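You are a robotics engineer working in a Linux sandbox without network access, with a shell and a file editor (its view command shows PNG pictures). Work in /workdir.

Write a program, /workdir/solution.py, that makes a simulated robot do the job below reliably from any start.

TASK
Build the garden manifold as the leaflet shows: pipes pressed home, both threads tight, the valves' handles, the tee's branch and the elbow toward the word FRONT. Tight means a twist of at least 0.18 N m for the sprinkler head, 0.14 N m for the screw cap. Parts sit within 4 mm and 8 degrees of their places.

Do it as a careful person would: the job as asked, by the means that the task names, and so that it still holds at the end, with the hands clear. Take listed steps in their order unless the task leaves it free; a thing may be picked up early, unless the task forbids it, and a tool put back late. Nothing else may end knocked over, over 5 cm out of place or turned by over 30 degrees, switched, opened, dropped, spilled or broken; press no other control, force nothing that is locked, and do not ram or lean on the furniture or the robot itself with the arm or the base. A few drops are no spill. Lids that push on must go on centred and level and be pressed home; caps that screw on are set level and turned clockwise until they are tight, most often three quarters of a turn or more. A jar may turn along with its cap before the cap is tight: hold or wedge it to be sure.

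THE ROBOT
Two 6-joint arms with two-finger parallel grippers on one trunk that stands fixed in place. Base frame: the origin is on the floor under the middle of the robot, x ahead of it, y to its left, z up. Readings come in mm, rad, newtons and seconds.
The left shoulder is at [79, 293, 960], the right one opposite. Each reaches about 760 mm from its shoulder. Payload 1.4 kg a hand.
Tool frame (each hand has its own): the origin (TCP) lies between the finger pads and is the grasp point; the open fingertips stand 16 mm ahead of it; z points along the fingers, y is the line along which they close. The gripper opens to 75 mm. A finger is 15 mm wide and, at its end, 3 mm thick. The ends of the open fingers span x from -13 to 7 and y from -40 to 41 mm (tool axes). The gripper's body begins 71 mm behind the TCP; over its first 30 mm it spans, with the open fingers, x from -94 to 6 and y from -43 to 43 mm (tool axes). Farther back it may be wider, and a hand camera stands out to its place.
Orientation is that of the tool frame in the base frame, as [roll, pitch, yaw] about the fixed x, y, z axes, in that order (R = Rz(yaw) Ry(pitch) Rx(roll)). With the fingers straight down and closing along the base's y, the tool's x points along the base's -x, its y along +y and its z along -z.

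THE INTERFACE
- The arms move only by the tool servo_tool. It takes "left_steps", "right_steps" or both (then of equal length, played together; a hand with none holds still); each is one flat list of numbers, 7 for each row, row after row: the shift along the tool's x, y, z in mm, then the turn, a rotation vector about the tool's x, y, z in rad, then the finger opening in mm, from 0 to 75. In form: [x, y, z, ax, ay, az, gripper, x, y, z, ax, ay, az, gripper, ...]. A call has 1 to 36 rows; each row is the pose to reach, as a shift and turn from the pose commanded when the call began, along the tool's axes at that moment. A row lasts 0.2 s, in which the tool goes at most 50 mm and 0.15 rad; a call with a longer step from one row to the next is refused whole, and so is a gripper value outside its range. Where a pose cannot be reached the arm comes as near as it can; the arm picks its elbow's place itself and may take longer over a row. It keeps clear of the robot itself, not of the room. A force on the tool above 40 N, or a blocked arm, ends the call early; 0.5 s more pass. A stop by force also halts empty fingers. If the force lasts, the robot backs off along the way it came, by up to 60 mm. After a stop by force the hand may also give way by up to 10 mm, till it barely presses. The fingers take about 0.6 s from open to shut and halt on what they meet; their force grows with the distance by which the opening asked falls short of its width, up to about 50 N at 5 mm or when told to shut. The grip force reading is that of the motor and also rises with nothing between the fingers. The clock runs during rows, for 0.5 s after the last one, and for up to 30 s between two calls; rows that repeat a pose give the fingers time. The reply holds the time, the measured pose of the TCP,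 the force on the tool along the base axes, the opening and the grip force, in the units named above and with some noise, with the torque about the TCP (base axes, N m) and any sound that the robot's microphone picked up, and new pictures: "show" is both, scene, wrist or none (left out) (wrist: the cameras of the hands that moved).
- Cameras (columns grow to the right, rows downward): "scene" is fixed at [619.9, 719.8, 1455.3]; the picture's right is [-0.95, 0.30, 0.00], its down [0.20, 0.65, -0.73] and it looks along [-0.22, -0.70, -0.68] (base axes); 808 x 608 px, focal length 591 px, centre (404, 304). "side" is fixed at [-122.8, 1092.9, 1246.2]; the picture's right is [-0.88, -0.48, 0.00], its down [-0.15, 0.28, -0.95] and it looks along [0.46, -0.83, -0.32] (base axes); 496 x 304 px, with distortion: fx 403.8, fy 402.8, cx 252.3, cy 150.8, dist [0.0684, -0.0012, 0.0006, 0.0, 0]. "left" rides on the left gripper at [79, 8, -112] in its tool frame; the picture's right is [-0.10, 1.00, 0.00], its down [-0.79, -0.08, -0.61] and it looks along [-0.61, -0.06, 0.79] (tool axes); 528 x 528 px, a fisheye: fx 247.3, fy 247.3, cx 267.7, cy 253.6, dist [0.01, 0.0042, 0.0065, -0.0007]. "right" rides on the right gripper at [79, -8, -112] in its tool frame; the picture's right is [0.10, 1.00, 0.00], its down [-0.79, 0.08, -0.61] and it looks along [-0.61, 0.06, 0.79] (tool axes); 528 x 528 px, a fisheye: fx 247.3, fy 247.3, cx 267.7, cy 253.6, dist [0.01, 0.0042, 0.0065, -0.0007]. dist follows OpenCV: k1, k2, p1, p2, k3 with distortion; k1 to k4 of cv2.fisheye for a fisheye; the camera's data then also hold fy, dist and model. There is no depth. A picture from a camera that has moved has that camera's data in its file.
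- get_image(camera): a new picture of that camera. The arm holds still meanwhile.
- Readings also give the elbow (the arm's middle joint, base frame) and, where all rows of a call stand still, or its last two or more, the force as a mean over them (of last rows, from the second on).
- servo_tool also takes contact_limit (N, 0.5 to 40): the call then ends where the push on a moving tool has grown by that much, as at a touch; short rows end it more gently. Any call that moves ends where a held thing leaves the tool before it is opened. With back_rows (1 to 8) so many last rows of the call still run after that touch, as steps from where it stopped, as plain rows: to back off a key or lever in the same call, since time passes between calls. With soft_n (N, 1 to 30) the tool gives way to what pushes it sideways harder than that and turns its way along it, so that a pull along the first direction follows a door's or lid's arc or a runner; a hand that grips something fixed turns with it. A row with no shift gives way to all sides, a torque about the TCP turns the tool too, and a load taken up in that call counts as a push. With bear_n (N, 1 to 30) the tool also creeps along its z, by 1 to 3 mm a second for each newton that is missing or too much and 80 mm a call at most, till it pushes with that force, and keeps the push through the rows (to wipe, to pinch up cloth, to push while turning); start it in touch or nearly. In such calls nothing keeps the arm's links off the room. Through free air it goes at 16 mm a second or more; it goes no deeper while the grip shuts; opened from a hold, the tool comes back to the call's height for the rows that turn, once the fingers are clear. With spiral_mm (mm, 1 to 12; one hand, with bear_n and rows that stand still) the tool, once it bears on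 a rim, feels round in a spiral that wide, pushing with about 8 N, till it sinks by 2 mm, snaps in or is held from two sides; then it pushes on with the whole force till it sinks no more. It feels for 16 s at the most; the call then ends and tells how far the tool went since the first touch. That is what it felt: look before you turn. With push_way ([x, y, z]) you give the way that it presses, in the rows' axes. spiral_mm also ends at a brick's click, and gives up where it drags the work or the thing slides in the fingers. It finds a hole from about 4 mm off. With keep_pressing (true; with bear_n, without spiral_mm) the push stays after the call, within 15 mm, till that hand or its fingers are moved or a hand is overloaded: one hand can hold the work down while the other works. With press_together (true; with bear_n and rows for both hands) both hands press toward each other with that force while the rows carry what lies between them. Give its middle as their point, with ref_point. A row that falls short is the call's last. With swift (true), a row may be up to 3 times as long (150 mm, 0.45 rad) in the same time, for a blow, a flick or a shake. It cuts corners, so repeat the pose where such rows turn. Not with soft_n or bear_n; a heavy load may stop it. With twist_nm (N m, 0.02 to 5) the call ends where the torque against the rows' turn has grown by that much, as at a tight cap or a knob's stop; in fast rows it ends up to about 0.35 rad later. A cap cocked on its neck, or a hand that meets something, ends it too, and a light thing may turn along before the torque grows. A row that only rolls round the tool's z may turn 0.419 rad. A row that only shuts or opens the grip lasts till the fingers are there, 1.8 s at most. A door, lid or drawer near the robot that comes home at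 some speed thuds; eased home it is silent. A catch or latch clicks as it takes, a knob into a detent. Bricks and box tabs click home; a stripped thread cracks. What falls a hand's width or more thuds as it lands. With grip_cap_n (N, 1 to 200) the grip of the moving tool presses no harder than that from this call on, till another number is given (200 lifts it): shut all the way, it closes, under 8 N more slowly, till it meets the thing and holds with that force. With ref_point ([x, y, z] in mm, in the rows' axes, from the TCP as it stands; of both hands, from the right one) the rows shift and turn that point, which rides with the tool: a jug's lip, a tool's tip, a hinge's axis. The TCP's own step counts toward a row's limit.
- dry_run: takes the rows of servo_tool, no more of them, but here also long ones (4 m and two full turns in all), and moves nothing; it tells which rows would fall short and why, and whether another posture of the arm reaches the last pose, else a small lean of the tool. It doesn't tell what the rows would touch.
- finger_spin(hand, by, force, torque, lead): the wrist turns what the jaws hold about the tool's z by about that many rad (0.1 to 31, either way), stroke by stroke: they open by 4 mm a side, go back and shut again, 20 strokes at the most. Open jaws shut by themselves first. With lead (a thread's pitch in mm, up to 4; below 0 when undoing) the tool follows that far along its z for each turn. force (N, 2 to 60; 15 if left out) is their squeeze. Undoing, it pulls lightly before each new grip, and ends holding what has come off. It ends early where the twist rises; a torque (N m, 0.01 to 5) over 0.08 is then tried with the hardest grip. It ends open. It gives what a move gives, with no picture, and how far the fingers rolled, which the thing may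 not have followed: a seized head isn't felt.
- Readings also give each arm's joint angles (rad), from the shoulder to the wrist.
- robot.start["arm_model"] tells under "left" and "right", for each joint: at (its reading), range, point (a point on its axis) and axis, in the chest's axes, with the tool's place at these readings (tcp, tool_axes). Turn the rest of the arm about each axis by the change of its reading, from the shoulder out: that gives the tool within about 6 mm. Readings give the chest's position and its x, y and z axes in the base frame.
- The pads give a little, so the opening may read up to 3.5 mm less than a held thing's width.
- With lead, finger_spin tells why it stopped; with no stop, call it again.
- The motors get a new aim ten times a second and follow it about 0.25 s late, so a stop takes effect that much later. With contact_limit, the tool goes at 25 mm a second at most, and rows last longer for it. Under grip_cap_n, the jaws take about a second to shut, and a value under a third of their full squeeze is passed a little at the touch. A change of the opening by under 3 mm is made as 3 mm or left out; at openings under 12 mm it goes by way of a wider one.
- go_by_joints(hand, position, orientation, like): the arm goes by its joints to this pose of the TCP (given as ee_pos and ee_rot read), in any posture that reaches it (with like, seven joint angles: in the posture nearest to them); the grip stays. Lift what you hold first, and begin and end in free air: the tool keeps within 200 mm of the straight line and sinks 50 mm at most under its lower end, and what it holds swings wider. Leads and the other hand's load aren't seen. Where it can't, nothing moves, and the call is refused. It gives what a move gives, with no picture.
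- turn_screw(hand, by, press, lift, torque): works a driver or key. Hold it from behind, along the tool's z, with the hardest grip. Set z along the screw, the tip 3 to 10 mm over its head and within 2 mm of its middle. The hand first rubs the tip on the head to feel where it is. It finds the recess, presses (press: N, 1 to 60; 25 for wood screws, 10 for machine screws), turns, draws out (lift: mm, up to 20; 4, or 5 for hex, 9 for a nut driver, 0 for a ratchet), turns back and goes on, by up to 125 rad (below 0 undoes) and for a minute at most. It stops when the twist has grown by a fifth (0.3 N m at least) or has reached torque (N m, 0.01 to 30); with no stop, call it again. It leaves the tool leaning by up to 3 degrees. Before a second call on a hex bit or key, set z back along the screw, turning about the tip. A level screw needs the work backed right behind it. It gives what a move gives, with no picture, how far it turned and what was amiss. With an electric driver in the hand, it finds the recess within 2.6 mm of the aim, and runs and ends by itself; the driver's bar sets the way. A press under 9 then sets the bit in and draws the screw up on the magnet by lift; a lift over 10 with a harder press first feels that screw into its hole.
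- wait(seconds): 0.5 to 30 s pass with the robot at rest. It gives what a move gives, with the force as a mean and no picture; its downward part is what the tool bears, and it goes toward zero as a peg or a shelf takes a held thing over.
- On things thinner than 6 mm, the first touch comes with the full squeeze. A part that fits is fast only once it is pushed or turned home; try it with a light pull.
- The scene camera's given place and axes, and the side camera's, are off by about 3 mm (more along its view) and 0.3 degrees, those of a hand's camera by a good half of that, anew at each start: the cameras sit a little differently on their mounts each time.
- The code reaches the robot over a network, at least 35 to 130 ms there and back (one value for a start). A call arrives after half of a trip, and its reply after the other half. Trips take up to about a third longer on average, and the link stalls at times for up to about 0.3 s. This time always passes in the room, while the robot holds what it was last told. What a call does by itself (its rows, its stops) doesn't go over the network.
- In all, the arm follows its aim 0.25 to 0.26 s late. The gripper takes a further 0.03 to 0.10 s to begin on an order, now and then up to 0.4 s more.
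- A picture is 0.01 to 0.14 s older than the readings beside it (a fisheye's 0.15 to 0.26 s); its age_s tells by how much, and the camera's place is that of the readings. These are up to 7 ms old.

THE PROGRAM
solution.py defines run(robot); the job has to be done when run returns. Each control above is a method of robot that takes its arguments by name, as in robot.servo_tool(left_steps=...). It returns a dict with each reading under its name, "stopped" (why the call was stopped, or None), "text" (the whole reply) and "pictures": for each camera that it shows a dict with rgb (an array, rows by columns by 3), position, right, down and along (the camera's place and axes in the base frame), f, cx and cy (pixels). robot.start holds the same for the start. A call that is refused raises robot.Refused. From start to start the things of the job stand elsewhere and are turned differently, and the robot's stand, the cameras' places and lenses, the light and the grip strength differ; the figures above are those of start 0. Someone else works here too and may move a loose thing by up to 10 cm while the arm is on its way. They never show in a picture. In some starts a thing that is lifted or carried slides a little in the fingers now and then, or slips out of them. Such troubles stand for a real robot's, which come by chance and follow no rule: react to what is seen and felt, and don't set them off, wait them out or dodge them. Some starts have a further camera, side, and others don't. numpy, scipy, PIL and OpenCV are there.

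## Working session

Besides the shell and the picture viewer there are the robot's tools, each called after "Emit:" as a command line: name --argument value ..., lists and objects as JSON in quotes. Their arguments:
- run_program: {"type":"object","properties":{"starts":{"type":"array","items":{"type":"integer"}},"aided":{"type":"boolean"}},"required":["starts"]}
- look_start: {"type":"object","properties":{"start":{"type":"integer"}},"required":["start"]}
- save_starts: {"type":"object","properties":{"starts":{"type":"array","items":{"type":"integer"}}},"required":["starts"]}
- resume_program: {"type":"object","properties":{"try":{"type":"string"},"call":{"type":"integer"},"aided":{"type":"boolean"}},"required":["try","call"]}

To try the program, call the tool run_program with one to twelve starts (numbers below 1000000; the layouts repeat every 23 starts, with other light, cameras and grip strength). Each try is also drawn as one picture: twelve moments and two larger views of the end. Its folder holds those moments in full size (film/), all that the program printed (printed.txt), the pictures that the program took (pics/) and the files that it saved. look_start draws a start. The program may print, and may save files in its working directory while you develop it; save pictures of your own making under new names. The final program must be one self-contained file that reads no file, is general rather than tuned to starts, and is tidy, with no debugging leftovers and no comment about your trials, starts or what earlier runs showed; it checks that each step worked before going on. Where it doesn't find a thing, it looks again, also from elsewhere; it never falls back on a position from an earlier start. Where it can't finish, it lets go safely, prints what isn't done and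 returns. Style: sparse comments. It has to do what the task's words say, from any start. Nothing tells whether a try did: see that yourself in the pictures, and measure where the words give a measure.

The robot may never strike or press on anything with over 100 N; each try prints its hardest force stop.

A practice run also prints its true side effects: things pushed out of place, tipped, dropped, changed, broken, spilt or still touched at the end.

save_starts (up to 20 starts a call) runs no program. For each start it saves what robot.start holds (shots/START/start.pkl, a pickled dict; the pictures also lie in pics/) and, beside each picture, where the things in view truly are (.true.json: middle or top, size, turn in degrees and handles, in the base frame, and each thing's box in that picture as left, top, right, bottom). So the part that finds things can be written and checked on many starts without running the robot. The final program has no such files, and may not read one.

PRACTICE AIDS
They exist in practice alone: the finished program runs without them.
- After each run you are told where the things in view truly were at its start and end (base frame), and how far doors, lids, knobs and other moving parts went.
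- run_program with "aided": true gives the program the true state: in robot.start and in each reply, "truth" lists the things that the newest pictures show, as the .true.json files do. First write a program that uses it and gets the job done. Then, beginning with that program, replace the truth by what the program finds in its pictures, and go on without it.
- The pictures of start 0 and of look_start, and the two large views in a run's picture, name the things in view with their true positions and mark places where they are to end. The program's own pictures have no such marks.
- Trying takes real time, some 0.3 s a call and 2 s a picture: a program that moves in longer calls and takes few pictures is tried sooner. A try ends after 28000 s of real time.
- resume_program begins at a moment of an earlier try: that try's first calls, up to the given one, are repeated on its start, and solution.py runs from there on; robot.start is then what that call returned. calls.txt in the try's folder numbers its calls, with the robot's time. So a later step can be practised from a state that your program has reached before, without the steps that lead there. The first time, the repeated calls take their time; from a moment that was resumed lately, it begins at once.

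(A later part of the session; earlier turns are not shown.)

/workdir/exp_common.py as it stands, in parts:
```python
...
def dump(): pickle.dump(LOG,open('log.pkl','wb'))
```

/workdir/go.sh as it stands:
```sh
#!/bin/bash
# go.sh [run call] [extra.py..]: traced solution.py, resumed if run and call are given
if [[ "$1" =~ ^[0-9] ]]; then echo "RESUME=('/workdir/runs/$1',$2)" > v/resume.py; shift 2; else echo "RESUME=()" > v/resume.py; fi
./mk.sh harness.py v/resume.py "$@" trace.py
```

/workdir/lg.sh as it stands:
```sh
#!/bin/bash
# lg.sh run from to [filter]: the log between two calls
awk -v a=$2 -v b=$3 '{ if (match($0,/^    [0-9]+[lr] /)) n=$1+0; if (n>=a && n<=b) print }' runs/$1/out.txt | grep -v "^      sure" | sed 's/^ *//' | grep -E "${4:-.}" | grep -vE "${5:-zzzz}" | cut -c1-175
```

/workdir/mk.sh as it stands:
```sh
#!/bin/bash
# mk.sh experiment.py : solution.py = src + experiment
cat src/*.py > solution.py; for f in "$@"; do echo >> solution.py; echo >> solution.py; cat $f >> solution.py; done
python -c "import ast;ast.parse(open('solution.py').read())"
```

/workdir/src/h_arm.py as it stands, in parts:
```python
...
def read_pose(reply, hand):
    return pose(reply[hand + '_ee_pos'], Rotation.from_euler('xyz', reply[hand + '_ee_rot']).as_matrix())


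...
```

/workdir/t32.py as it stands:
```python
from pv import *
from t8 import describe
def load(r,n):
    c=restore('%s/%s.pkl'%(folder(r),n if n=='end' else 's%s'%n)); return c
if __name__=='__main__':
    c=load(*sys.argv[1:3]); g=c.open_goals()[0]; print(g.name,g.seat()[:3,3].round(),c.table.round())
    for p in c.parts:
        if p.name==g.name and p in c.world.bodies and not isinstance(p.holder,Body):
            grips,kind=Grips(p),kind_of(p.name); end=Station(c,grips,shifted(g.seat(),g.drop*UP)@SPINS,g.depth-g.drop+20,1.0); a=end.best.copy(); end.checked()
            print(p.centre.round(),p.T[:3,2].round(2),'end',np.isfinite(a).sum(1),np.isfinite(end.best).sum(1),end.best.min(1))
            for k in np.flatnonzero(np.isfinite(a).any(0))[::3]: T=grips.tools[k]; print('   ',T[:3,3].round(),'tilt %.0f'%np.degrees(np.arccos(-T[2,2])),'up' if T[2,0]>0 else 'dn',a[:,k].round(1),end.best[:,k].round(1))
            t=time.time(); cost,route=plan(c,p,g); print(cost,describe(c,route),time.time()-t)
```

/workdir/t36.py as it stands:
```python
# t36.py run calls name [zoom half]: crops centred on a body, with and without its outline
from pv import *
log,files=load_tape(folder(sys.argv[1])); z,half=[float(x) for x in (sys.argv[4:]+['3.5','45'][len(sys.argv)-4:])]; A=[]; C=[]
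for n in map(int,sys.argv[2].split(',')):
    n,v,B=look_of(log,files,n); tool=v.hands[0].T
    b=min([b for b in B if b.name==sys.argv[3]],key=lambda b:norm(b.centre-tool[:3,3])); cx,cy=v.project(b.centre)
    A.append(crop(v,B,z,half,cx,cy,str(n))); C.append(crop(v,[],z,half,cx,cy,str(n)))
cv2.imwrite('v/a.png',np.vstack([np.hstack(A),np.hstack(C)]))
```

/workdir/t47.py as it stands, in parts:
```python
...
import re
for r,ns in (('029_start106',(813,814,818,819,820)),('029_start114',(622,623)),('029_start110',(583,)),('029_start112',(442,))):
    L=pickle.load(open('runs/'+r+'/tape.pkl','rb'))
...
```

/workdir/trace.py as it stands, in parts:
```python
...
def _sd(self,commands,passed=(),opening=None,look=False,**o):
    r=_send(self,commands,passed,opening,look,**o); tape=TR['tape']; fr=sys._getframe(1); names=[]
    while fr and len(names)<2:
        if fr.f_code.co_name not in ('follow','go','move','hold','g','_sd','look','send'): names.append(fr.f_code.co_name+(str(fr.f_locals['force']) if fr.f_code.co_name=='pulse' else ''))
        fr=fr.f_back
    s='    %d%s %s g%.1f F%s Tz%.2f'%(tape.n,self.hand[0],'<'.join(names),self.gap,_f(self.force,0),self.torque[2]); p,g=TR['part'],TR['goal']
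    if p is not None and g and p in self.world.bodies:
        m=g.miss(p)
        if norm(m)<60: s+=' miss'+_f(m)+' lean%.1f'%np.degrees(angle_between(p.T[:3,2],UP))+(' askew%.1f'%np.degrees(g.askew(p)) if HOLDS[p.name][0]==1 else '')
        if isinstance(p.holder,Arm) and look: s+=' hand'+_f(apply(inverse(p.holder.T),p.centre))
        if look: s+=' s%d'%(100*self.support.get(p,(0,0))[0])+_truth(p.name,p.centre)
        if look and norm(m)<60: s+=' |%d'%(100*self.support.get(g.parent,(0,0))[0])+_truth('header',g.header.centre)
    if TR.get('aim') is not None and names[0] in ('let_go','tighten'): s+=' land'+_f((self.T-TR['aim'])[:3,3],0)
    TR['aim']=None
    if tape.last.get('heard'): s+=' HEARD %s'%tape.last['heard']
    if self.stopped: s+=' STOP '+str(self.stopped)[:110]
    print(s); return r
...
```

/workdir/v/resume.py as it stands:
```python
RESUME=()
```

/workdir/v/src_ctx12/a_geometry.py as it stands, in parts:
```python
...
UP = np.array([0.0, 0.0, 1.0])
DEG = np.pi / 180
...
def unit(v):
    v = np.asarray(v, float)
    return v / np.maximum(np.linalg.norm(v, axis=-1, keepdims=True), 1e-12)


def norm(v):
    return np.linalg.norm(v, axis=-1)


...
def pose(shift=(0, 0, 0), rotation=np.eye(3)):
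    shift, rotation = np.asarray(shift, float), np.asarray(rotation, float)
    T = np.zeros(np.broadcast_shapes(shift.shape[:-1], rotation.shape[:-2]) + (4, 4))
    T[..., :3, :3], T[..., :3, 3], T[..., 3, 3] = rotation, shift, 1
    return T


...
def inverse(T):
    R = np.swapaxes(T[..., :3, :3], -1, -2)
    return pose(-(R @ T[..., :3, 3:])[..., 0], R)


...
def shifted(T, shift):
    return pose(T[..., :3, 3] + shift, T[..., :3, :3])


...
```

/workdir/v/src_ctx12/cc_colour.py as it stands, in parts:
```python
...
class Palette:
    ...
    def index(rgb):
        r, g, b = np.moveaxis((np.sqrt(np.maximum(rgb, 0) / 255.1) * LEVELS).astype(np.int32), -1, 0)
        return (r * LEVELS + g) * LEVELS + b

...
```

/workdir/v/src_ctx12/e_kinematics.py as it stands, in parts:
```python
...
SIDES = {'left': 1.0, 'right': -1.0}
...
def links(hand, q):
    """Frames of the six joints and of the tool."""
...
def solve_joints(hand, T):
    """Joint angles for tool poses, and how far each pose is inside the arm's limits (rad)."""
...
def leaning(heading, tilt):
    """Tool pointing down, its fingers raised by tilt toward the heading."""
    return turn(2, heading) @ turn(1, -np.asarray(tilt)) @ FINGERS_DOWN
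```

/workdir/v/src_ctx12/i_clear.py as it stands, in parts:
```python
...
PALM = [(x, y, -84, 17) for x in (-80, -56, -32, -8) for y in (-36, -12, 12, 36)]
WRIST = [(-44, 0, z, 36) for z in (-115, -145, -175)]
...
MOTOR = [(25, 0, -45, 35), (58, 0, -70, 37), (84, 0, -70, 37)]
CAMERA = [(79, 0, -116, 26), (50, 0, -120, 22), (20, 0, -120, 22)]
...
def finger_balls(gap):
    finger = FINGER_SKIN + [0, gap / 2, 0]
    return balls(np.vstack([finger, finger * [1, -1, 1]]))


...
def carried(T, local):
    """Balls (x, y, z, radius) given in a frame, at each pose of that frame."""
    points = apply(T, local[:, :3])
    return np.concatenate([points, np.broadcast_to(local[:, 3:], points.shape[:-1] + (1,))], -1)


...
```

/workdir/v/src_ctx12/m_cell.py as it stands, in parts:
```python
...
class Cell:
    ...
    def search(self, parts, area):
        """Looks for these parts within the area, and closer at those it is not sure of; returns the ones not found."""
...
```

```bash
cd /workdir; ./lg.sh 031_start126 85 104 | head -40; echo; ./lg.sh 031_start122 60 135 | grep -v "^find" | cut -c1-170
```

```text
85r second_look<leave g75.0 F(-1 0 -0) Tz-0.01 miss(-0.3 -0.0 -22.6) lean0.4 s51 T(0.0 0.8 0.9) t0 y17.0 |65 T(1.4 1.2 0.7) t0 y-88.0 HEARD snap
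fitted adaptor True sure 47 miss (-0.2 -0.0 -22.6) askew -0.0  T(-0.1 0.8 0.9) t0 y17.0 |  T(1.4 1.2 0.7) t0 y-88.0
>install #85 t=302 == washer
>grab #85 t=302 washer R at(422 -303 736) axis(-0.0 0.0 1.0) tilt15 reach360 grip(-1 12 17) cost0.4 play16
>reach_for #85 t=302 
86l travel<park g46.5 F(-1 -1 -2) Tz0.03 HEARD snap
87r travel<reach_for g21.6 F(1 -0 1) Tz0.01 s54 T(3.3 0.5 0.9) t0 y-90.0 HEARD snap
88r _go2<reach_for g21.6 F(-2 0 -0) Tz0.02 s47 T(3.2 0.7 0.9) t0 y-90.0 HEARD snap
89r _go2<close_in g21.6 F(-1 1 0) Tz0.01 s50 T(3.1 0.7 0.9) t0 y-90.0 HEARD snap
90r _go2<close_in g21.6 F(-1 -1 1) Tz0.03 s48 T(3.1 0.7 0.9) t0 y-90.0 HEARD snap
91r touch<grab g21.6 F(-0 -1 3) Tz-0.05 HEARD snap
92r pinch<grasp g0.0 F(-1 1 1) Tz0.00 HEARD snap
93r pinch<grasp g0.0 F(-1 -0 0) Tz-0.02 HEARD snap
94r let_go<pinch g21.9 F(-1 0 -0) Tz0.01 HEARD snap
95r _go2<let_go g21.9 F(1 -0 -1) Tz-0.03 s5 T(-9.8 -1.1 6.9) t79 y-143.0 HEARD snap
(raised: the fingers missed the washer)
!!TROUBLE grab 95 the fingers missed the washer
>recover #95 t=331 
96r recover<install g45.0 F(1 -0 -1) Tz-0.02 HEARD snap
>seek #96 t=332 
>search 96 ['washer'] [[289.0, -442.0], [559.0, -172.0]]
97r travel<try_view g75.0 F(-1 -0 0) Tz0.00 HEARD snap
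98r travel<try_view g75.0 F(-1 1 -0) Tz0.03 HEARD snap
99r travel<try_view g75.0 F(2 1 0) Tz0.00 HEARD snap
100r travel<try_view g75.0 F(2 0 -0) Tz-0.04 HEARD snap
find washe(410 -315)2
101r travel<try_view g75.0 F(1 -1 -0) Tz0.03 HEARD snap
102r travel<try_view g75.0 F(1 -0 -1) Tz0.00 HEARD snap
find washe(410 -313)2
searched 5s 102 missing ['washer'] 
>search 102 ['washer'] [[351.0, -547.0], [679.0, -185.0]]
103r travel<try_view g75.0 F(-2 1 -1) Tz0.01 HEARD snap
104r travel<try_view g75.0 F(-3 1 -1) Tz0.03 HEARD snap

60l review_guided<sink g20.9 F(0 0 2) Tz0.01 miss(-0.2 0.2 -22.1) lean0.5 hand(1.4 -0.1 11.8) s35 T(1.1 -1.0 0.6) t2 y-70.0 |56 T(0.7 0.1 0.3) t0 y-90.0
61r second_look<review_guided g74.9 F(1 -1 -1) Tz0.01 miss(-0.1 0.2 -22.3) lean0.6 hand(1.1 -0.1 12.1) s52 T(0.7 -1.0 0.8) t2 y-70.0 |43 T(0.6 0.1 0.3) t0 y-90.0
62l pulse12<press g20.9 F(-2 0 1) Tz-0.01 miss(-0.5 -0.0 -22.3) lean0.7
63l pulse16<press g20.9 F(0 1 1) Tz-0.01 miss(-0.3 -0.5 -22.4) lean0.7
64l pulse20<press g20.9 F(-2 -0 2) Tz0.07 miss(-1.8 -0.5 -23.7) lean0.9 HEARD snap
>leave #64 t=362 
65l touch<relax g20.9 F(-1 1 -0) Tz0.08 miss(-1.8 -0.3 -23.5) lean0.9 HEARD snap
66l let_go<leave g36.9 F(-1 0 0) Tz0.01 miss(-0.3 -0.0 -22.3) lean0.7 HEARD snap
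67l _go2<let_go g36.9 F(-0 1 -0) Tz-0.05 miss(-0.3 0.1 -22.4) lean0.4 s57 T(0.4 -0.1 -0.2) t0 y-70.0 |57 T(0.7 -0.0 0.3) t0 y-90.0 HEARD snap
68r second_look<leave g74.9 F(-0 -0 0) Tz0.04 miss(-0.3 0.1 -22.4) lean0.4 s65 T(0.4 -0.1 -0.1) t0 y-70.0 |45 T(0.6 -0.0 0.3) t0 y-90.0 HEARD snap
fitted long pipe True sure 42 miss (-0.3 -0.0 -22.1) askew 0.0  T(0.0 -0.1 -0.5) t0 y-70.0 |  T(0.6 -0.0 0.3) t0 y-90.0
>install #68 t=367 == adaptor
>grab #68 t=367 adaptor L at(312 -99 721) axis(0.0 -0.0 1.0) tilt6 reach472 grip(0 0 28) cost0.2 play16
>reach_for #68 t=367 
69r travel<park g74.9 F(1 1 -1) Tz-0.01 HEARD snap
70l travel<reach_for g46.7 F(-1 0 1) Tz0.02 s47 T(1.7 -0.8 -0.8) t0 y-88.0 HEARD snap
71l _go2<reach_for g46.7 F(1 0 1) Tz0.01 s38 T(1.7 -0.8 -0.9) t0 y-88.0 HEARD snap
72l _go2<close_in g46.7 F(0 1 1) Tz0.01 s25 T(1.6 -0.9 -1.0) t0 y-88.0 HEARD snap
73l _go2<close_in g46.7 F(1 -1 -1) Tz0.02 s29 T(1.6 -1.0 -1.1) t0 y-88.0 HEARD snap
74l _go2<close_in g46.7 F(-1 0 -1) Tz-0.01 s31 T(1.6 -1.0 -1.1) t0 y-88.0 HEARD snap
75l pinch<grasp g30.0 F(-0 0 1) Tz-0.01 HEARD snap
76l pinch<grasp g30.0 F(-0 0 1) Tz0.01 HEARD snap
77l _go2<take g30.0 F(1 0 -1) Tz-0.01 HEARD snap
78l watch<take g30.0 F(-0 -0 -1) Tz0.06 hand(-0.3 -0.0 2.6) s21 T(2.2 -1.2 -1.2) t1 y-87.0 HEARD snap
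>regain #78 t=390 
>enter #78 t=390 
79l travel<enter g30.0 F(1 -0 -0) Tz0.00 miss(-1.0 1.3 17.4) lean0.1 hand(0.4 0.0 1.7) s33 T(-0.4 -1.3 0.5) t5 y-29.0 |52 T(0.8 -0.8 0.3) t0 y-90.0 HEARD snap
80r travel<stand_by g74.9 F(-1 -0 1) Tz-0.01 miss(-1.0 1.3 17.4) lean0.1 HEARD snap
standby 0.3s dist 240 angle 77
81l watch<review g30.0 F(1 -1 0) Tz-0.03 miss(-1.5 1.7 18.1) lean0.7 hand(1.1 0.1 0.8) s34 T(0.6 -1.4 -0.2) t5 y-29.0 |64 T(0.8 -0.6 0.3) t0 y-90.0 HEARD snap
82r second_look<watch g74.9 F(0 1 1) Tz0.00 miss(-1.9 1.8 18.6) lean0.4 hand(1.0 0.1 0.9) s47 T(0.5 -1.4 -0.2) t5 y-29.0 |61 T(0.8 -0.6 0.3) t0 y-90.0 HEARD snap
83l _go2<enter g30.0 F(-1 0 0) Tz0.01 miss(-0.4 1.4 8.9) lean0.7 hand(1.2 0.1 0.7) s30 T(0.6 -1.2 -0.6) t6 y-30.0 |73 T(0.8 -0.7 0.3) t0 y-90.0 HEARD snap
84r second_look<enter g74.9 F(-0 1 1) Tz-0.01 miss(-0.4 1.4 9.1) lean0.8 hand(1.1 0.1 0.8) s31 T(0.5 -1.2 -0.5) t6 y-30.0 |64 T(0.8 -0.7 0.3) t0 y-90.0 HEARD snap
85l _go2<enter g30.0 F(-0 -2 1) Tz0.00 miss(0.1 0.4 4.3) lean0.9 HEARD snap
86l touch<enter g30.0 F(1 -1 2) Tz0.04 miss(1.3 0.2 -2.4) lean0.6 HEARD snap
87l touch<enter g30.0 F(0 0 -0) Tz0.02 miss(0.8 0.4 -4.8) lean0.7 HEARD snap
>press_home #87 t=412 
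88l touch<sink g30.0 F(2 0 10) Tz0.04 miss(0.7 0.2 -10.2) lean0.8 HEARD snap
89l touch<sink g30.0 F(1 1 13) Tz0.04 miss(0.5 0.1 -11.3) lean0.7 HEARD snap
90l touch<sink g30.0 F(-0 0 15) Tz0.04 miss(0.6 0.2 -12.0) lean0.7 HEARD snap
91l review_guided<sink g30.0 F(-0 0 15) Tz0.01 miss(0.0 -0.1 -10.7) lean0.6 hand(1.7 0.1 0.2) s31 T(0.7 -1.5 0.9) t6 y-30.0 |71 T(1.2 -2.1 0.4) t0 y-90.0 HEARD snap
92r second_look<review_guided g74.9 F(-0 0 1) Tz-0.02 miss(-0.2 -0.1 -10.4) lean0.6 hand(1.8 0.1 0.0) s37 T(0.7 -1.5 0.7) t6 y-30.0 |56 T(1.2 -2.1 0.4) t0 y-90.0 HEARD sn
93l pulse12<press g30.0 F(-2 1 3) Tz0.03 miss(-0.2 -0.6 -8.9) lean0.6 HEARD snap
94l pulse16<press g30.0 F(-0 0 3) Tz0.04 miss(-0.1 -0.2 -8.8) lean0.5 HEARD snap
95l pulse20<press g30.0 F(-1 -0 3) Tz0.02 miss(-0.1 -0.6 -8.8) lean0.5 HEARD snap
96l pulse24<press g30.0 F(-1 -0 4) Tz0.04 miss(-0.3 -0.4 -9.0) lean0.6 HEARD snap
97l pulse28<press g30.0 F(-2 -1 2) Tz0.12 miss(-0.5 -0.6 -9.1) lean0.7 HEARD snap
98l pulse32<press g30.0 F(-0 1 2) Tz0.11 miss(-0.7 -0.5 -9.1) lean0.8 HEARD snap
99l pulse36<press g30.0 F(-0 -0 3) Tz0.08 miss(-0.6 -0.0 -9.4) lean0.8 HEARD snap
100l pulse40<press g28.9 F(1 -1 4) Tz0.01 miss(-6.0 -1.2 -33.4) lean3.4 HEARD snap STOP stopped in row 7 (left hand): the force on the tool passed its limit at 78 N (the 
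>leave #100 t=442 
101l touch<relax g28.9 F(2 0 3) Tz0.01 miss(-5.3 -1.2 -33.4) lean3.2 HEARD snap
102l let_go<leave g44.8 F(1 0 1) Tz0.01 miss(-0.4 0.0 -22.3) lean1.1 HEARD snap
103l _go2<let_go g44.8 F(-1 0 -0) Tz0.01 miss(-0.5 0.1 -22.9) lean0.7 s56 T(0.2 -0.6 -0.4) t0 y-29.0 |0 T(1.3 -0.6 0.4) t0 y-90.0 HEARD snap
104r second_look<leave g74.9 F(0 0 1) Tz-0.03 miss(-0.7 0.2 -23.1) lean0.6 s32 T(-0.2 -0.6 -0.1) t0 y-29.0 |50 T(1.0 -0.5 0.4) t0 y-90.0 HEARD snap
fitted adaptor True sure 34 miss (-0.4 -0.0 -23.3) askew 0.0  T(-0.8 -0.3 0.1) t0 y-29.0 |  T(1.0 -0.5 0.4) t0 y-90.0
>install #104 t=447 == washer
>grab #104 t=447 washer L at(324 -206 737) axis(0.0 -0.0 1.0) tilt22 reach565 grip(2 12 17) cost0.7 play16
>reach_for #104 t=447 
105r travel<park g74.9 F(0 0 1) Tz-0.02 HEARD snap
106l travel<reach_for g30.0 F(-1 2 -0) Tz0.02 s29 T(3.0 0.9 -0.8) t0 y-90.0 HEARD snap
107l _go2<reach_for g30.0 F(-1 4 6) Tz0.01 s29 T(2.9 0.8 -0.8) t0 y-90.0 HEARD snap
!!TROUBLE reach_for 107 out of reach of the left arm
>recover #107 t=462 
108l recover<install g45.2 F(-1 2 0) Tz-0.01 HEARD snap
>grab #108 t=464 washer L at(324 -207 737) axis(0.0 -0.1 1.0) tilt24 reach566 grip(-3 12 17) cost0.7 play16
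>reach_for #108 t=464 
109l travel<reach_for g22.0 F(0 -3 -1) Tz-0.04 s49 T(3.6 -0.3 -0.8) t0 y-90.0 HEARD snap
110l _go2<reach_for g22.0 F(-1 3 1) Tz0.00 s37 T(3.7 -0.5 -0.7) t0 y-90.0 HEARD snap
111l _go2<close_in g22.0 F(-1 3 0) Tz0.00 s24 T(3.7 -0.5 -0.8) t0 y-90.0 HEARD snap
112l _go2<close_in g22.0 F(0 -3 -1) Tz-0.01 s13 T(3.7 -0.5 -0.8) t0 y-90.0 HEARD snap
113l _go2<close_in g22.0 F(1 -3 0) Tz-0.01 s21 T(3.7 -0.6 -0.8) t0 y-90.0 HEARD snap
114l touch<grab g22.0 F(2 -2 -0) Tz0.00 HEARD snap
115l pinch<grasp g0.0 F(1 -2 1) Tz-0.02 HEARD snap
116l pinch<grasp g0.0 F(0 -2 -0) Tz-0.01 HEARD snap
117l let_go<pinch g22.0 F(0 -1 0) Tz0.03 HEARD snap
118l _go2<let_go g22.0 F(0 -2 -1) Tz-0.03 s37 T(3.7 3.4 -0.8) t0 y-94.0 HEARD snap
(raised: the fingers missed the washer)
!!TROUBLE grab 118 the fingers missed the washer
>recover #118 t=480 
119l recover<install g44.8 F(1 -2 -0) Tz0.01 HEARD snap
>seek #119 t=481 
>search 119 ['washer'] [[188.0, -341.0], [458.0, -71.0]]
120l travel<try_view g74.9 F(-0 1 -1) Tz-0.02 HEARD snap
121l travel<try_view g74.9 F(-2 4 0) Tz0.01 HEARD snap
122l travel<try_view g74.9 F(2 -2 -0) Tz0.01 HEARD snap
123l travel<park g74.9 F(0 0 1) Tz-0.04 HEARD snap
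124r travel<try_view g74.9 F(1 -0 1) Tz-0.02 HEARD snap
125r travel<try_view g74.9 F(-1 -0 1) Tz0.02 HEARD snap
126r travel<try_view g74.9 F(0 0 0) Tz-0.05 HEARD snap
searched 6s 126 missing [] washe(324 -200 738)
>grab #126 t=508 washer L at(324 -200 737) axis(-0.0 0.1 1.0) tilt25 reach553 grip(-2 12 17) cost0.6 play16
>reach_for #126 t=508 
127r travel<park g74.9 F(0 -0 -1) Tz0.06 HEARD snap
128l travel<reach_for g22.4 F(-1 2 0) Tz0.04 s45 T(4.5 -2.1 -0.3) t0 y-94.0 HEARD snap
129l _go2<reach_for g22.4 F(-1 0 0) Tz0.03 s38 T(4.5 -1.9 -0.4) t0 y-94.0 HEARD snap
130l _go2<close_in g22.4 F(0 0 1) Tz-0.01 s36 T(4.4 -1.8 -0.5) t0 y-94.0 HEARD snap
131l _go2<close_in g22.4 F(1 -2 -0) Tz-0.04 s34 T(4.3 -1.9 -0.5) t0 y-94.0 HEARD snap
132l _go2<close_in g22.4 F(0 -2 0) Tz-0.01 s33 T(4.3 -1.8 -0.5) t0 y-94.0 HEARD snap
133l touch<grab g22.4 F(0 1 1) Tz0.00 HEARD snap
134l pinch<grasp g3.4 F(-0 1 2) Tz-0.02 HEARD snap
135l pinch<grasp g3.4 F(-2 3 2) Tz0.01 HEARD snap
```

```bash
cd /workdir; sed -i "s/    if tape.last.get('heard'): s+=' HEARD %s'%tape.last\['heard'\]/    if tape.log[tape.n][2].get('heard'): s+=' HEARD %s'%tape.last['heard']/" trace.py; python t36.py 031_start126 87,89,90,95 washer 4 34; cat > q.py <<'EOF'
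from t32 import *
for r,ns in (('031_start126',range(88,94)),('031_start122',list(range(111,117))+list(range(131,136))),('031_start120',range(97,104)),('031_start117',range(86,92))):
    L=pickle.load(open('runs/'+r+'/tape.pkl','rb'))
    for n in ns:
        name,args,rep=L[n][:3]; h='left' if 'left_steps' in args else 'right'
        print(r[-3:],n,rep[h+'_ee_pos'],rep[h+'_finger_gap'],rep[h+'_wrist_force'],len(args[h+'_steps'])//7)
EOF
python q.py
```

```text
126 88 [426.2, -294.1, 766.3] 21.6 [-1.8, 0.1, -0.2] 5
126 89 [428.9, -293.7, 755.9] 21.6 [-0.8, 0.8, 0.5] 4
126 90 [428.5, -293.0, 755.2] 21.6 [-0.9, -0.7, 0.6] 4
126 91 [427.4, -293.1, 752.8] 21.6 [-0.4, -0.7, 2.6] 4
126 92 [429.8, -292.8, 753.6] 0.0 [-1.3, 0.6, 1.1] 1
126 93 [429.8, -292.8, 753.5] 0.0 [-1.3, -0.3, 0.5] 2
122 111 [329.1, -212.3, 767.2] 22.0 [-1.0, 2.6, 0.4] 5
122 112 [330.9, -214.1, 768.6] 22.0 [0.5, -2.9, -1.2] 4
122 113 [330.7, -213.9, 770.2] 22.0 [1.1, -3.1, 0.3] 4
122 114 [331.0, -215.1, 768.5] 22.0 [2.1, -2.1, -0.2] 3
122 115 [330.2, -217.6, 773.6] 0.0 [0.9, -2.4, 0.7] 1
122 116 [330.1, -217.5, 773.5] 0.0 [0.4, -1.9, -0.3] 2
122 131 [320.2, -203.0, 766.3] 22.4 [1.3, -2.0, -0.5] 4
122 132 [320.4, -201.6, 766.6] 22.4 [0.2, -2.5, 0.0] 4
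122 133 [321.2, -203.2, 765.0] 22.4 [0.2, 1.0, 1.2] 3
122 134 [321.2, -203.2, 764.2] 3.4 [-0.1, 1.4, 1.5] 1
122 135 [321.3, -203.1, 764.1] 3.4 [-1.6, 2.8, 1.5] 2
120 97 [326.2, -343.6, 790.1] 22.3 [-0.1, 1.3, 0.1] 19
120 98 [327.3, -346.1, 771.2] 22.3 [0.0, 0.6, 0.1] 5
120 99 [328.9, -346.0, 758.1] 22.3 [-0.1, 0.2, 1.1] 5
120 100 [329.8, -346.4, 754.1] 22.3 [-0.1, 0.7, 4.1] 4
120 101 [329.1, -349.9, 754.2] 5.3 [0.2, 0.3, 3.4] 1
120 102 [329.1, -350.0, 754.2] 5.3 [0.1, 0.3, 3.7] 2
120 103 [329.3, -348.5, 783.7] 5.3 [0.8, -0.1, -1.3] 7
117 86 [325.4, -392.7, 769.9] 22.3 [-1.8, 0.3, 0.7] 5
117 87 [332.5, -396.8, 759.9] 22.3 [-0.9, 0.8, 0.8] 5
117 88 [331.9, -398.6, 759.1] 22.3 [0.2, 0.7, 0.6] 4
117 89 [332.7, -398.1, 755.6] 22.3 [-0.7, 0.0, 4.6] 3
117 90 [330.8, -400.1, 755.7] 3.1 [-1.3, 0.9, 2.5] 1
117 91 [330.8, -400.1, 755.6] 3.1 [-1.2, -0.6, 1.5] 2
```

View /workdir/v/a.png

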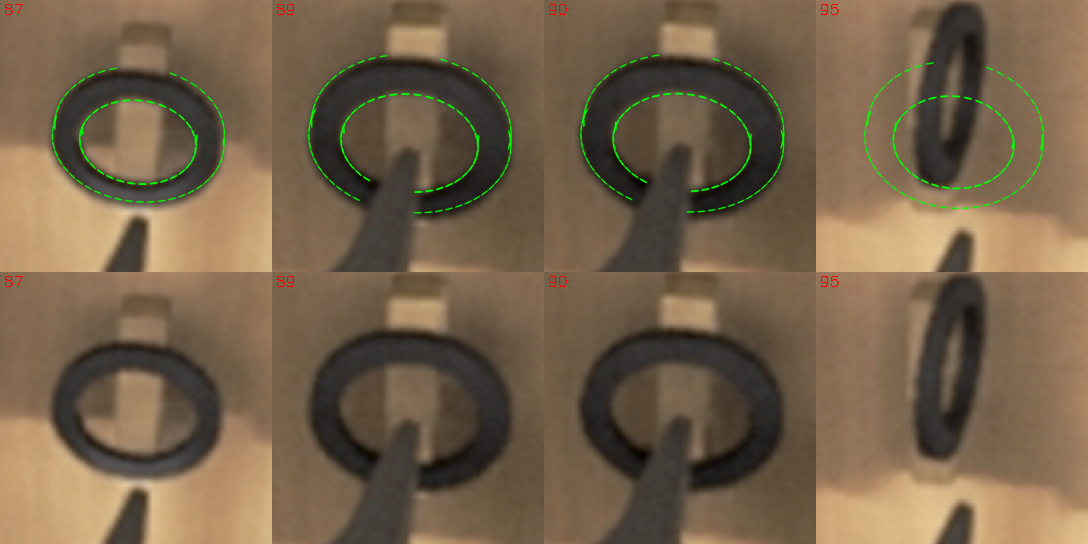

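```bash
cd /workdir; cat > t48.py <<'EOF'
from t32 import *
import re
o=pickle.load(open('v/guard.pkl','rb')); S=[]
for a,b,TA,TB,gaps,text,r in o:
    if text.startswith('REF') or a+' hand would' in text: continue
    m=re.search(b+r' hand would fall short: row ([\d, ]+) \(row (\d+): ([^;]*); short by ([\d.]+) mm and ([\d.]+)',text)
    bad=[int(x) for x in m[1].split(',')] if m else []
    qa=solve_joints(a,TA[-1])[0]; qb=solve_joints(b,TB)[0]
    if m and 'other arm' in m[3] and bad[0]>=5: S.append((a,b,qa,qb[bad[0]-1],gaps,1,float(m[4])))
    for k in range(4,len(TB)+1):
        if k not in bad and (k+1 in bad or k-1 in bad or k%4==0): S.append((a,b,qa,qb[k-1],gaps,0,0))
pickle.dump(S,open('v/guard_s.pkl','wb')); print(len(S),sum(s[5] for s in S))
PARTS={'fing':lambda h,q,g:carried(links(h,q)[6],finger_balls(g)),'palm':lambda h,q,g:carried(links(h,q)[6],np.array(PALM)),'wrist':lambda h,q,g:carried(links(h,q)[6],np.array(WRIST)),'cam':lambda h,q,g:carried(links(h,q)[6],np.array(CAMERA)),
 'motor':lambda h,q,g:carried(links(h,q)[3],np.array(MOTOR)),'fore':lambda h,q,g:carried(links(h,q)[2],np.array([(-60*s,0,245*s,45) for s in np.linspace(0,1,7)])),'upper':lambda h,q,g:carried(links(h,q)[1],np.array([(0,0,264*s,45) for s in np.linspace(0,1,7)]))}
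names=list(PARTS); G=[]
for a,b,qa,qb,gaps,hit,short in S:
    A=[f(a,qa,gaps[0]) for f in PARTS.values()]; B=[f(b,qb,gaps[1]) for f in PARTS.values()]
    M=np.array([[(norm(x[:,None,:3]-y[:,:3])-x[:,None,3]-y[:,3]).min() for y in B] for x in A]); G.append(np.minimum(M,M.T))
G=np.array(G); hit=np.array([s[5] for s in S])>0; pickle.dump((G,hit,names),open('v/guard_g.pkl','wb'))
np.set_printoptions(precision=0); print(names); print('least when free'); print(G[~hit].min(0))
lo=G[~hit].min(0)
for g in G[hit][:0]: pass
ex=(G[hit]-lo); iu=np.triu_indices(len(names)); from collections import Counter
best=[(names[iu[0][k]],names[iu[1][k]],e[iu][k]) for e in ex for k in [e[iu].argmin()]]
for key,n in Counter((a,b) for a,b,e in best).most_common(): print(key,n,np.percentile([e for a,b,e in best if (a,b)==key],[0,50,90,100]))
print('overall gap at hits',np.percentile(G[hit].min((1,2)),[0,10,50,90,99,100]))
EOF
python t48.py
```

```text
4646 161
['fing', 'palm', 'wrist', 'cam', 'motor', 'fore', 'upper']
least when free
[[  0. -16. -29. -19. -15.  -1.  58.]
 [-16. -33. -39. -32. -13.  -2.  65.]
 [-29. -39. -22. -32. -22.  11.  65.]
 [-19. -32. -32. -22. -17.  17.  80.]
 [-15. -13. -22. -17. -24. -34.  26.]
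 [ -1.  -2.  11.  17. -34.   5.  62.]
 [ 58.  65.  65.  80.  26.  62. 120.]]
('fing', 'fing') 63 [ 0.  2.  6. 14.]
('fing', 'palm') 19 [ 1.  3.  6. 13.]
('fing', 'motor') 16 [-2. 13. 17. 21.]
('motor', 'motor') 13 [-8. -2. 11. 12.]
('palm', 'motor') 11 [-2.  8. 19. 23.]
('fing', 'fore') 8 [-4.  8. 17. 18.]
('fing', 'wrist') 6 [-3.  4. 14. 18.]
('fing', 'cam') 5 [-6. -0.  8. 12.]
('wrist', 'motor') 4 [-5. -1.  4.  5.]
('motor', 'fore') 4 [-3.  6. 20. 22.]
('wrist', 'cam') 3 [-7.  1.  1.  1.]
('cam', 'motor') 3 [-3.  1.  2.  3.]
('palm', 'fore') 2 [-0. 13. 24. 26.]
('palm', 'cam') 1 [1. 1. 1. 1.]
('cam', 'fore') 1 [-7. -7. -7. -7.]
('wrist', 'wrist') 1 [-5. -5. -5. -5.]
('wrist', 'fore') 1 [-8. -8. -8. -8.]
overall gap at hits [-40. -31. -16.  -0.   7.   9.]
```

```bash
cd /workdir; cat > q.py <<'EOF'
from t32 import *
src=open('t48.py').read(); exec(src[src.index('PARTS='):src.index('names=list')]); names=list(PARTS)
for r,ns in (('029_start106',(813,814,819,820)),('029_start114',(622,623)),('029_start110',(582,583,)),('029_start112',(442,))):
    L=pickle.load(open('runs/'+r+'/tape.pkl','rb'))
    for n in ns:
        name,args,rep=L[n][:3]; pre=L[n-1][2]; h='left' if 'left_steps' in args else 'right'; o='right' if h=='left' else 'left'
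        st=np.reshape(args[h+'_steps'],(-1,7)); T=read_pose(pre,h); out=[]
        for U in (T,T@pose(st[0,:3],Rotation.from_rotvec(st[0,3:6]).as_matrix()),T@pose(st[-1,:3],Rotation.from_rotvec(st[-1,3:6]).as_matrix())):
            A=[f(h,solve_joints(h,U)[0],rep[h+'_finger_gap']) for f in PARTS.values()]; B=[f(o,solve_joints(o,read_pose(pre,o))[0],rep[o+'_finger_gap']) for f in PARTS.values()]
            M=np.array([[(norm(x[:,None,:3]-y[:,:3])-x[:,None,3]-y[:,3]).min() for y in B] for x in A]); k=np.argsort(M.ravel())[:2]
            out.append(' '.join('%s/%s %.0f'%(names[i//7],names[i%7],M.ravel()[i]) for i in k))
        print(r[-3:],n,h,' | '.join(out),st[0,:3].round(),'other' in rep['text'])
EOF
python q.py
```

```text
106 813 right fing/fing 24 fing/cam 41 | fing/fing 24 fing/cam 39 | motor/fore 17 fing/fing 25 [-0.  1. -1.] False
106 814 right motor/fore 15 fing/fing 23 | fing/cam 31 motor/fore 31 | fing/cam 31 motor/fore 31 [-26.   0.  -4.] True
106 819 right fing/fing 23 motor/fore 36 | motor/fore 37 fing/fing 46 | motor/fore 30 motor/upper 32 [-16.   1. -17.] True
106 820 right fing/fing 23 motor/fore 36 | motor/fore 41 motor/upper 45 | upper/upper 523 fore/upper 564 [-28.  -3. -32.] True
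114 622 right motor/fore 10 motor/upper 19 | motor/fore 10 motor/upper 19 | motor/fore 10 motor/upper 19 [0. 0. 0.] False
114 623 right motor/fore 11 motor/upper 20 | motor/fore 14 motor/upper 16 | motor/fore 14 motor/upper 16 [-20.   6.  -7.] True
110 582 right fing/fing 12 fing/cam 16 | fing/fing 12 fing/cam 16 | fing/fing 12 fing/cam 16 [0. 0. 0.] False
110 583 right fing/fing 11 fing/cam 16 | fing/cam 11 fing/palm 32 | fing/cam 11 fing/palm 32 [-26.   3.  -6.] True
112 442 right upper/motor -7 fore/motor 13 | upper/motor -9 fore/motor 7 | upper/motor -20 fore/motor -10 [  8.  25. -10.] True
```

```bash
cd /workdir; cp v/guard.pkl v/guard0.pkl; cat > v/guard.py <<'EOF'
def SPECIAL(robot):
    rng=np.random.default_rng(1); T0={h:read_pose(robot.start,h) for h in SIDES}; out=[]; t0=time.time()
    def ok(h,T): return solve_joints(h,T)[1]>0.03
    def rows(h,Ts,gap):
        s=inverse(T0[h])@np.array(Ts); return np.round(np.c_[s[:,:3,3],Rotation.from_matrix(s[:,:3,:3]).as_rotvec(),[gap]*len(s)],5).ravel().tolist()
    def limbs(h,T):
        F=links(h,solve_joints(h,T)[0]); return np.concatenate([carried(F[6],np.array(PALM+WRIST+CAMERA)),carried(F[3],np.array(MOTOR)),carried(F[2],np.array([(-60*s,0,245*s,45) for s in np.linspace(0,1,7)])),carried(F[1],np.array([(0,0,264*s,45) for s in np.linspace(0,1,7)]))],-2)
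    def gaps_of(a,A,b,B):
        x,y=limbs(a,A),limbs(b,B); M=norm(y[:,:,None,:3]-x[:,:3])-x[:,3]-y[:,:,None,3]; return M.min((1,2)),np.minimum(M[:,22:].min((1,2)),M[:,:,22:].min((1,2)))
    while len(out)<1000 and time.time()-t0<400:
        a,b=rng.permutation(list(SIDES)); sa=SIDES[a]
        if len(out)%2:
            P=np.array([rng.uniform(400,570),sa*rng.uniform(70,290),910])
            A=pose(P-30*UP)@leaning(rng.uniform(-np.pi,np.pi),rng.uniform(60,115)*DEG*rng.choice([-1,1]))@pose([0,0,-7-40*(rng.random()<.3)])
            if not ok(a,A): continue
            B0=pose(P+5*UP)@leaning(rng.uniform(-1,1,40)*np.pi,rng.uniform(30,90,40)*DEG)@pose([0,0,-7])
        else:
            P=np.array([rng.uniform(260,560),rng.uniform(-330,330),rng.uniform(770,1000)])
            A=pose(P)@leaning(np.arctan2(P[1]-300*sa,P[0]-60)+rng.uniform(-1,1),rng.uniform(0,1.4))
            if not ok(a,A): continue
            Q=np.c_[rng.uniform(260,560,40),rng.uniform(-400,400,40),rng.uniform(770,1050,40)]; B0=pose(Q)@leaning(np.arctan2(Q[:,1]+300*sa,Q[:,0]-60)+rng.uniform(-1,1,40),rng.uniform(0,1.4,40))
        B0=B0[ok(b,B0)]
        if not len(B0): continue
        g,l=gaps_of(a,A,b,B0); B0=B0[(g>10)&(l>35)&(l<70)]
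        if not len(B0): continue
        ds=unit(rng.normal(size=(30,3))); E=shifted(B0[0],80*ds); l=gaps_of(a,A,b,E)[1]+999*~ok(b,E)
        if l.min()>10: continue
        B=shifted(B0[0],np.linspace(0,110,32)[:,None]*ds[l.argmin()]); B=B[np.cumprod(ok(b,B))>0]; gaps=26,47
        park=pose([270,450*SIDES[b],1030])@leaning(0,10*DEG); mid=pose([380,300*SIDES[a],1000])@leaning(0,40*DEG)
        TA=[mid,A]+[A]*(len(B)+1); TB=[park,park,B[0]@pose([0,0,-20])]+list(B)
        try: r=robot.dry_run(**{a+'_steps':rows(a,TA,gaps[0]),b+'_steps':rows(b,TB,gaps[1])})
        except robot.Refused as e: r={'text':'REFUSED '+str(e)}
        out.append((a,b,np.array(TA),np.array(TB),gaps,r['text'],{}))
    pickle.dump(out,open('/workdir/v/guard.pkl','wb')); return True
EOF
./go.sh v/guard.py
```

```text
(no output)
```

Emit:
run_program --starts '[119]' --aided true

```text
start 119: the program ran to its end; ended at 98 s after 1000 calls; force stops 0; side effects: none; picture: runs/032_start119/film.png
truly, at the start (base frame, mm): manifold header middle [533.0, 53.0, 767.0], turned -91.0 degrees; threaded adaptor middle [420.0, -157.0, 743.0], turned -44.0 degrees; rubber washer middle [427.0, -256.0, 738.0], turned -90.0 degrees; blue-handled stop valve middle [602.0, -256.0, 768.0], turned -90.0 degrees; red-handled stop valve middle [602.0, -311.0, 768.0], turned -90.0 degrees; banded tee middle [598.0, -366.0, 768.0], turned -90.0 degrees; hose tail middle [478.0, -236.0, 756.0], turned 126.0 degrees; spout elbow middle [504.0, -338.0, 756.0], turned -90.0 degrees; stop end middle [379.0, -444.0, 733.0], turned 150.0 degrees; long pipe middle [611.0, 418.0, 786.0], turned -90.0 degrees; short pipe middle [548.0, 418.0, 769.0], turned -90.0 degrees; short pipe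 middle [515.0, 355.0, 769.0], turned -90.0 degrees; long pipe middle [578.0, 354.0, 786.0], turned -90.0 degrees; sprinkler head middle [427.0, -311.0, 751.0], turned -90.0 degrees; screw cap middle [438.0, -380.0, 738.0], turned -179.0 degrees; stub pipe middle [422.0, 419.0, 760.0], turned -90.0 degrees
truly, at the end (base frame, mm): manifold header middle [533.0, 53.0, 767.0], turned -91.0 degrees; threaded adaptor middle [420.0, -157.0, 743.0], turned -44.0 degrees; rubber washer middle [427.0, -256.0, 738.0], turned -90.0 degrees; blue-handled stop valve middle [602.0, -256.0, 768.0], turned -90.0 degrees; red-handled stop valve middle [602.0, -311.0, 768.0], turned -90.0 degrees; banded tee middle [598.0, -366.0, 768.0], turned -90.0 degrees; hose tail middle [478.0, -236.0, 756.0], turned 126.0 degrees; spout elbow middle [504.0, -338.0, 756.0], turned -90.0 degrees; stop end middle [379.0, -444.0, 733.0], turned 150.0 degrees; long pipe middle [611.0, 418.0, 786.0], turned -90.0 degrees; short pipe middle [548.0, 418.0, 769.0], turned -90.0 degrees; short pipe middle [515.0, 355.0, 769.0], turned -90.0 degrees; long pipe middle [578.0, 354.0, 786.0], turned -90.0 degrees; sprinkler head middle [427.0, -311.0, 751.0], turned -90.0 degrees; screw cap middle [438.0, -380.0, 738.0], turned -179.0 degrees; stub pipe middle [422.0, 419.0, 760.0], turned -90.0 degrees
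```

```bash
cd /workdir; sed -i "s/^o=pickle.load(open('v\/guard.pkl','rb'))/o=pickle.load(open('v\/guard.pkl','rb'))+pickle.load(open('v\/guard0.pkl','rb'))/" t48.py; python t48.py
```

```text
10526 990
['fing', 'palm', 'wrist', 'cam', 'motor', 'fore', 'upper']
least when free
[[  0. -17. -31. -25. -17. -25.   7.]
 [-17. -33. -39. -36. -30. -11.  -6.]
 [-31. -39. -22. -32. -33.  11.   1.]
 [-25. -36. -32. -40. -32. -22.  48.]
 [-17. -30. -33. -32. -31. -47. -21.]
 [-25. -11.  11. -22. -47. -24.  11.]
 [  7.  -6.   1.  48. -21.  11. 120.]]
('fing', 'fing') 433 [ 0.  1. 10. 39.]
('fing', 'palm') 145 [ 0.  3. 10. 38.]
('fing', 'motor') 120 [-3. 17. 27. 40.]
('motor', 'upper') 45 [-3. 11. 22. 66.]
('motor', 'motor') 40 [-3.  9. 17. 36.]
('palm', 'fore') 40 [-3. 22. 31. 41.]
('fing', 'cam') 28 [-1. 10. 19. 30.]
('palm', 'motor') 22 [-1. 18. 31. 34.]
('cam', 'motor') 22 [-2. 11. 22. 28.]
('fing', 'wrist') 19 [-1.  1. 33. 34.]
('motor', 'fore') 17 [ 2. 25. 34. 39.]
('wrist', 'motor') 11 [-2. 11. 16. 17.]
('wrist', 'fore') 10 [-8. 28. 36. 44.]
('fing', 'fore') 9 [16. 25. 36. 41.]
('palm', 'cam') 5 [ 1.  6.  8. 10.]
('palm', 'wrist') 5 [-2. -2.  1.  1.]
('fing', 'upper') 5 [-1.  8. 17. 22.]
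('wrist', 'cam') 4 [-7.  1.  2.  3.]
('wrist', 'upper') 2 [-3. -2. -1. -1.]
('cam', 'fore') 2 [-3. -0.  3.  3.]
('palm', 'palm') 2 [1. 3. 4. 5.]
('palm', 'upper') 1 [-3. -3. -3. -3.]
('fore', 'upper') 1 [-3. -3. -3. -3.]
('cam', 'upper') 1 [-1. -1. -1. -1.]
('wrist', 'wrist') 1 [-5. -5. -5. -5.]
overall gap at hits [-45. -28. -15.   3.  16.  22.]
```

```bash
cd /workdir; for s in 115 117 120 124; do grep -E "touch<(hook_on|relax|grab)" runs/031_start$s/out.txt | tail -6 | cut -c5-110; done; grep -n "^def missing" -B22 -A10 src/*.py | cut -d- -f3- | cut -c1-170
```

```text
94l touch<grab g22.3 F(-1 2 2) Tz-0.01 HEARD snap
107l touch<hook_on g2.8 F(-0 -0 0) Tz0.02 miss(-0.0 -3.3 -1.4) lean19.7 HEARD snap
109l touch<hook_on g2.8 F(2 -4 0) Tz0.04 miss(1.6 2.3 -0.6) lean19.7 HEARD snap
111l touch<hook_on g2.8 F(0 -1 2) Tz0.00 miss(1.2 1.9 -3.3) lean19.6 HEARD snap
113l touch<hook_on g2.8 F(-2 -2 -0) Tz-0.03 miss(0.5 2.7 -3.8) lean9.2 HEARD snap
115l touch<relax g2.8 F(-1 -1 1) Tz0.01 miss(0.3 2.3 -3.5) lean9.0 HEARD snap
89r touch<grab g22.3 F(-1 0 5) Tz0.01 HEARD snap
100r touch<hook_on g3.1 F(2 1 1) Tz-0.02 miss(2.1 -2.4 -1.3) lean20.3 HEARD snap
102r touch<hook_on g3.1 F(-0 -5 1) Tz0.03 miss(-1.3 2.3 -1.8) lean19.9 HEARD snap
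104r touch<hook_on g3.1 F(-2 -3 1) Tz-0.05 miss(-1.8 2.3 -3.3) lean19.9 HEARD snap
106r touch<hook_on g2.9 F(-2 -3 2) Tz-0.04 miss(-1.5 2.9 -2.4) lean9.3 HEARD snap
108r touch<relax g2.9 F(-0 1 2) Tz-0.01 miss(-1.7 3.0 -1.6) lean9.3 HEARD snap
100r touch<grab g22.3 F(-0 1 4) Tz-0.02 HEARD snap
112r touch<hook_on g5.0 F(1 0 1) Tz-0.01 miss(-1.1 -2.5 -0.6) lean19.7 HEARD snap
114r touch<hook_on g5.0 F(-3 -3 -0) Tz-0.02 miss(0.9 1.4 -1.4) lean19.8 HEARD snap
116r touch<hook_on g5.0 F(-2 -1 3) Tz-0.01 miss(0.2 1.7 -2.7) lean19.7 HEARD snap
118r touch<hook_on g5.0 F(-2 -2 1) Tz0.01 miss(0.1 2.7 -1.6) lean9.5 HEARD snap
120r touch<relax g5.0 F(0 0 1) Tz-0.01 miss(0.4 2.6 -0.7) lean9.5 HEARD snap
91r touch<grab g22.4 F(0 1 3) Tz-0.05 HEARD snap
105r touch<hook_on g3.2 F(0 0 1) Tz0.04 miss(1.9 -3.6 0.4) lean20.4 HEARD snap
107r touch<hook_on g3.2 F(-1 -3 2) Tz0.01 miss(-2.1 2.1 -0.5) lean20.7 HEARD snap
109r touch<hook_on g3.2 F(-0 -3 3) Tz0.00 miss(-1.7 1.9 -3.6) lean20.6 HEARD snap
111r touch<hook_on g3.2 F(0 -2 2) Tz0.01 miss(-2.1 2.2 -2.1) lean9.8 HEARD snap
113r touch<relax g3.2 F(1 1 0) Tz-0.01 miss(-1.8 2.2 -1.3) lean9.8 HEARD snap
    for view in views:
        among = [body] + known + view.hands
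        outline = Outline(view, [body], among)
        if not len(outline.owner):
            continue
        support, length = Matches(view, outline, 2).support(body)
        total, seen = total + (support - 0.2) * length, seen + length
        grid = np.stack(np.meshgrid(*map(np.arange, outline.pixels.min(0), outline.pixels.max(0), [2, 2])), -1)
        grid = grid[view.inside(grid)]
        _, owner, material = cast(among, view.eye, view.rays(grid))
        suits = view.palette.suits(sample(view.rgb, grid), material) ** 0.3
        for m in set(material[owner == 0]) - {HOLE, UNKNOWN}:
            own = suits[(owner == 0) & (material == m)]
            total += 6 * np.sqrt(len(own)) * (min(own.mean(), 0.75) - 0.62)
    return total, seen


def sureness(body, views, known):
    total, length = evidence(body, views, [other for other in known if other is not body])
    return total / (length + 40)


src/k_find.py:203:def missing(body, views, known):
    """Whether the pictures plainly show that the body is not there."""
    total, length = evidence(body, views, [other for other in known if other is not body])
    return total < 0.05 * length - 8


def overlap(body, other):
    """Share of the body that lies within the other; pegs, on which parts stand, don't count."""
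    if norm(body.centre - other.centre) > body.shape.radius + other.shape.radius or other.name.endswith('board'):
        return 0.0
    return np.mean(other.shape.distances(apply(inverse(other.T) @ body.T, body.shape.core)).min(1) < 0)
```

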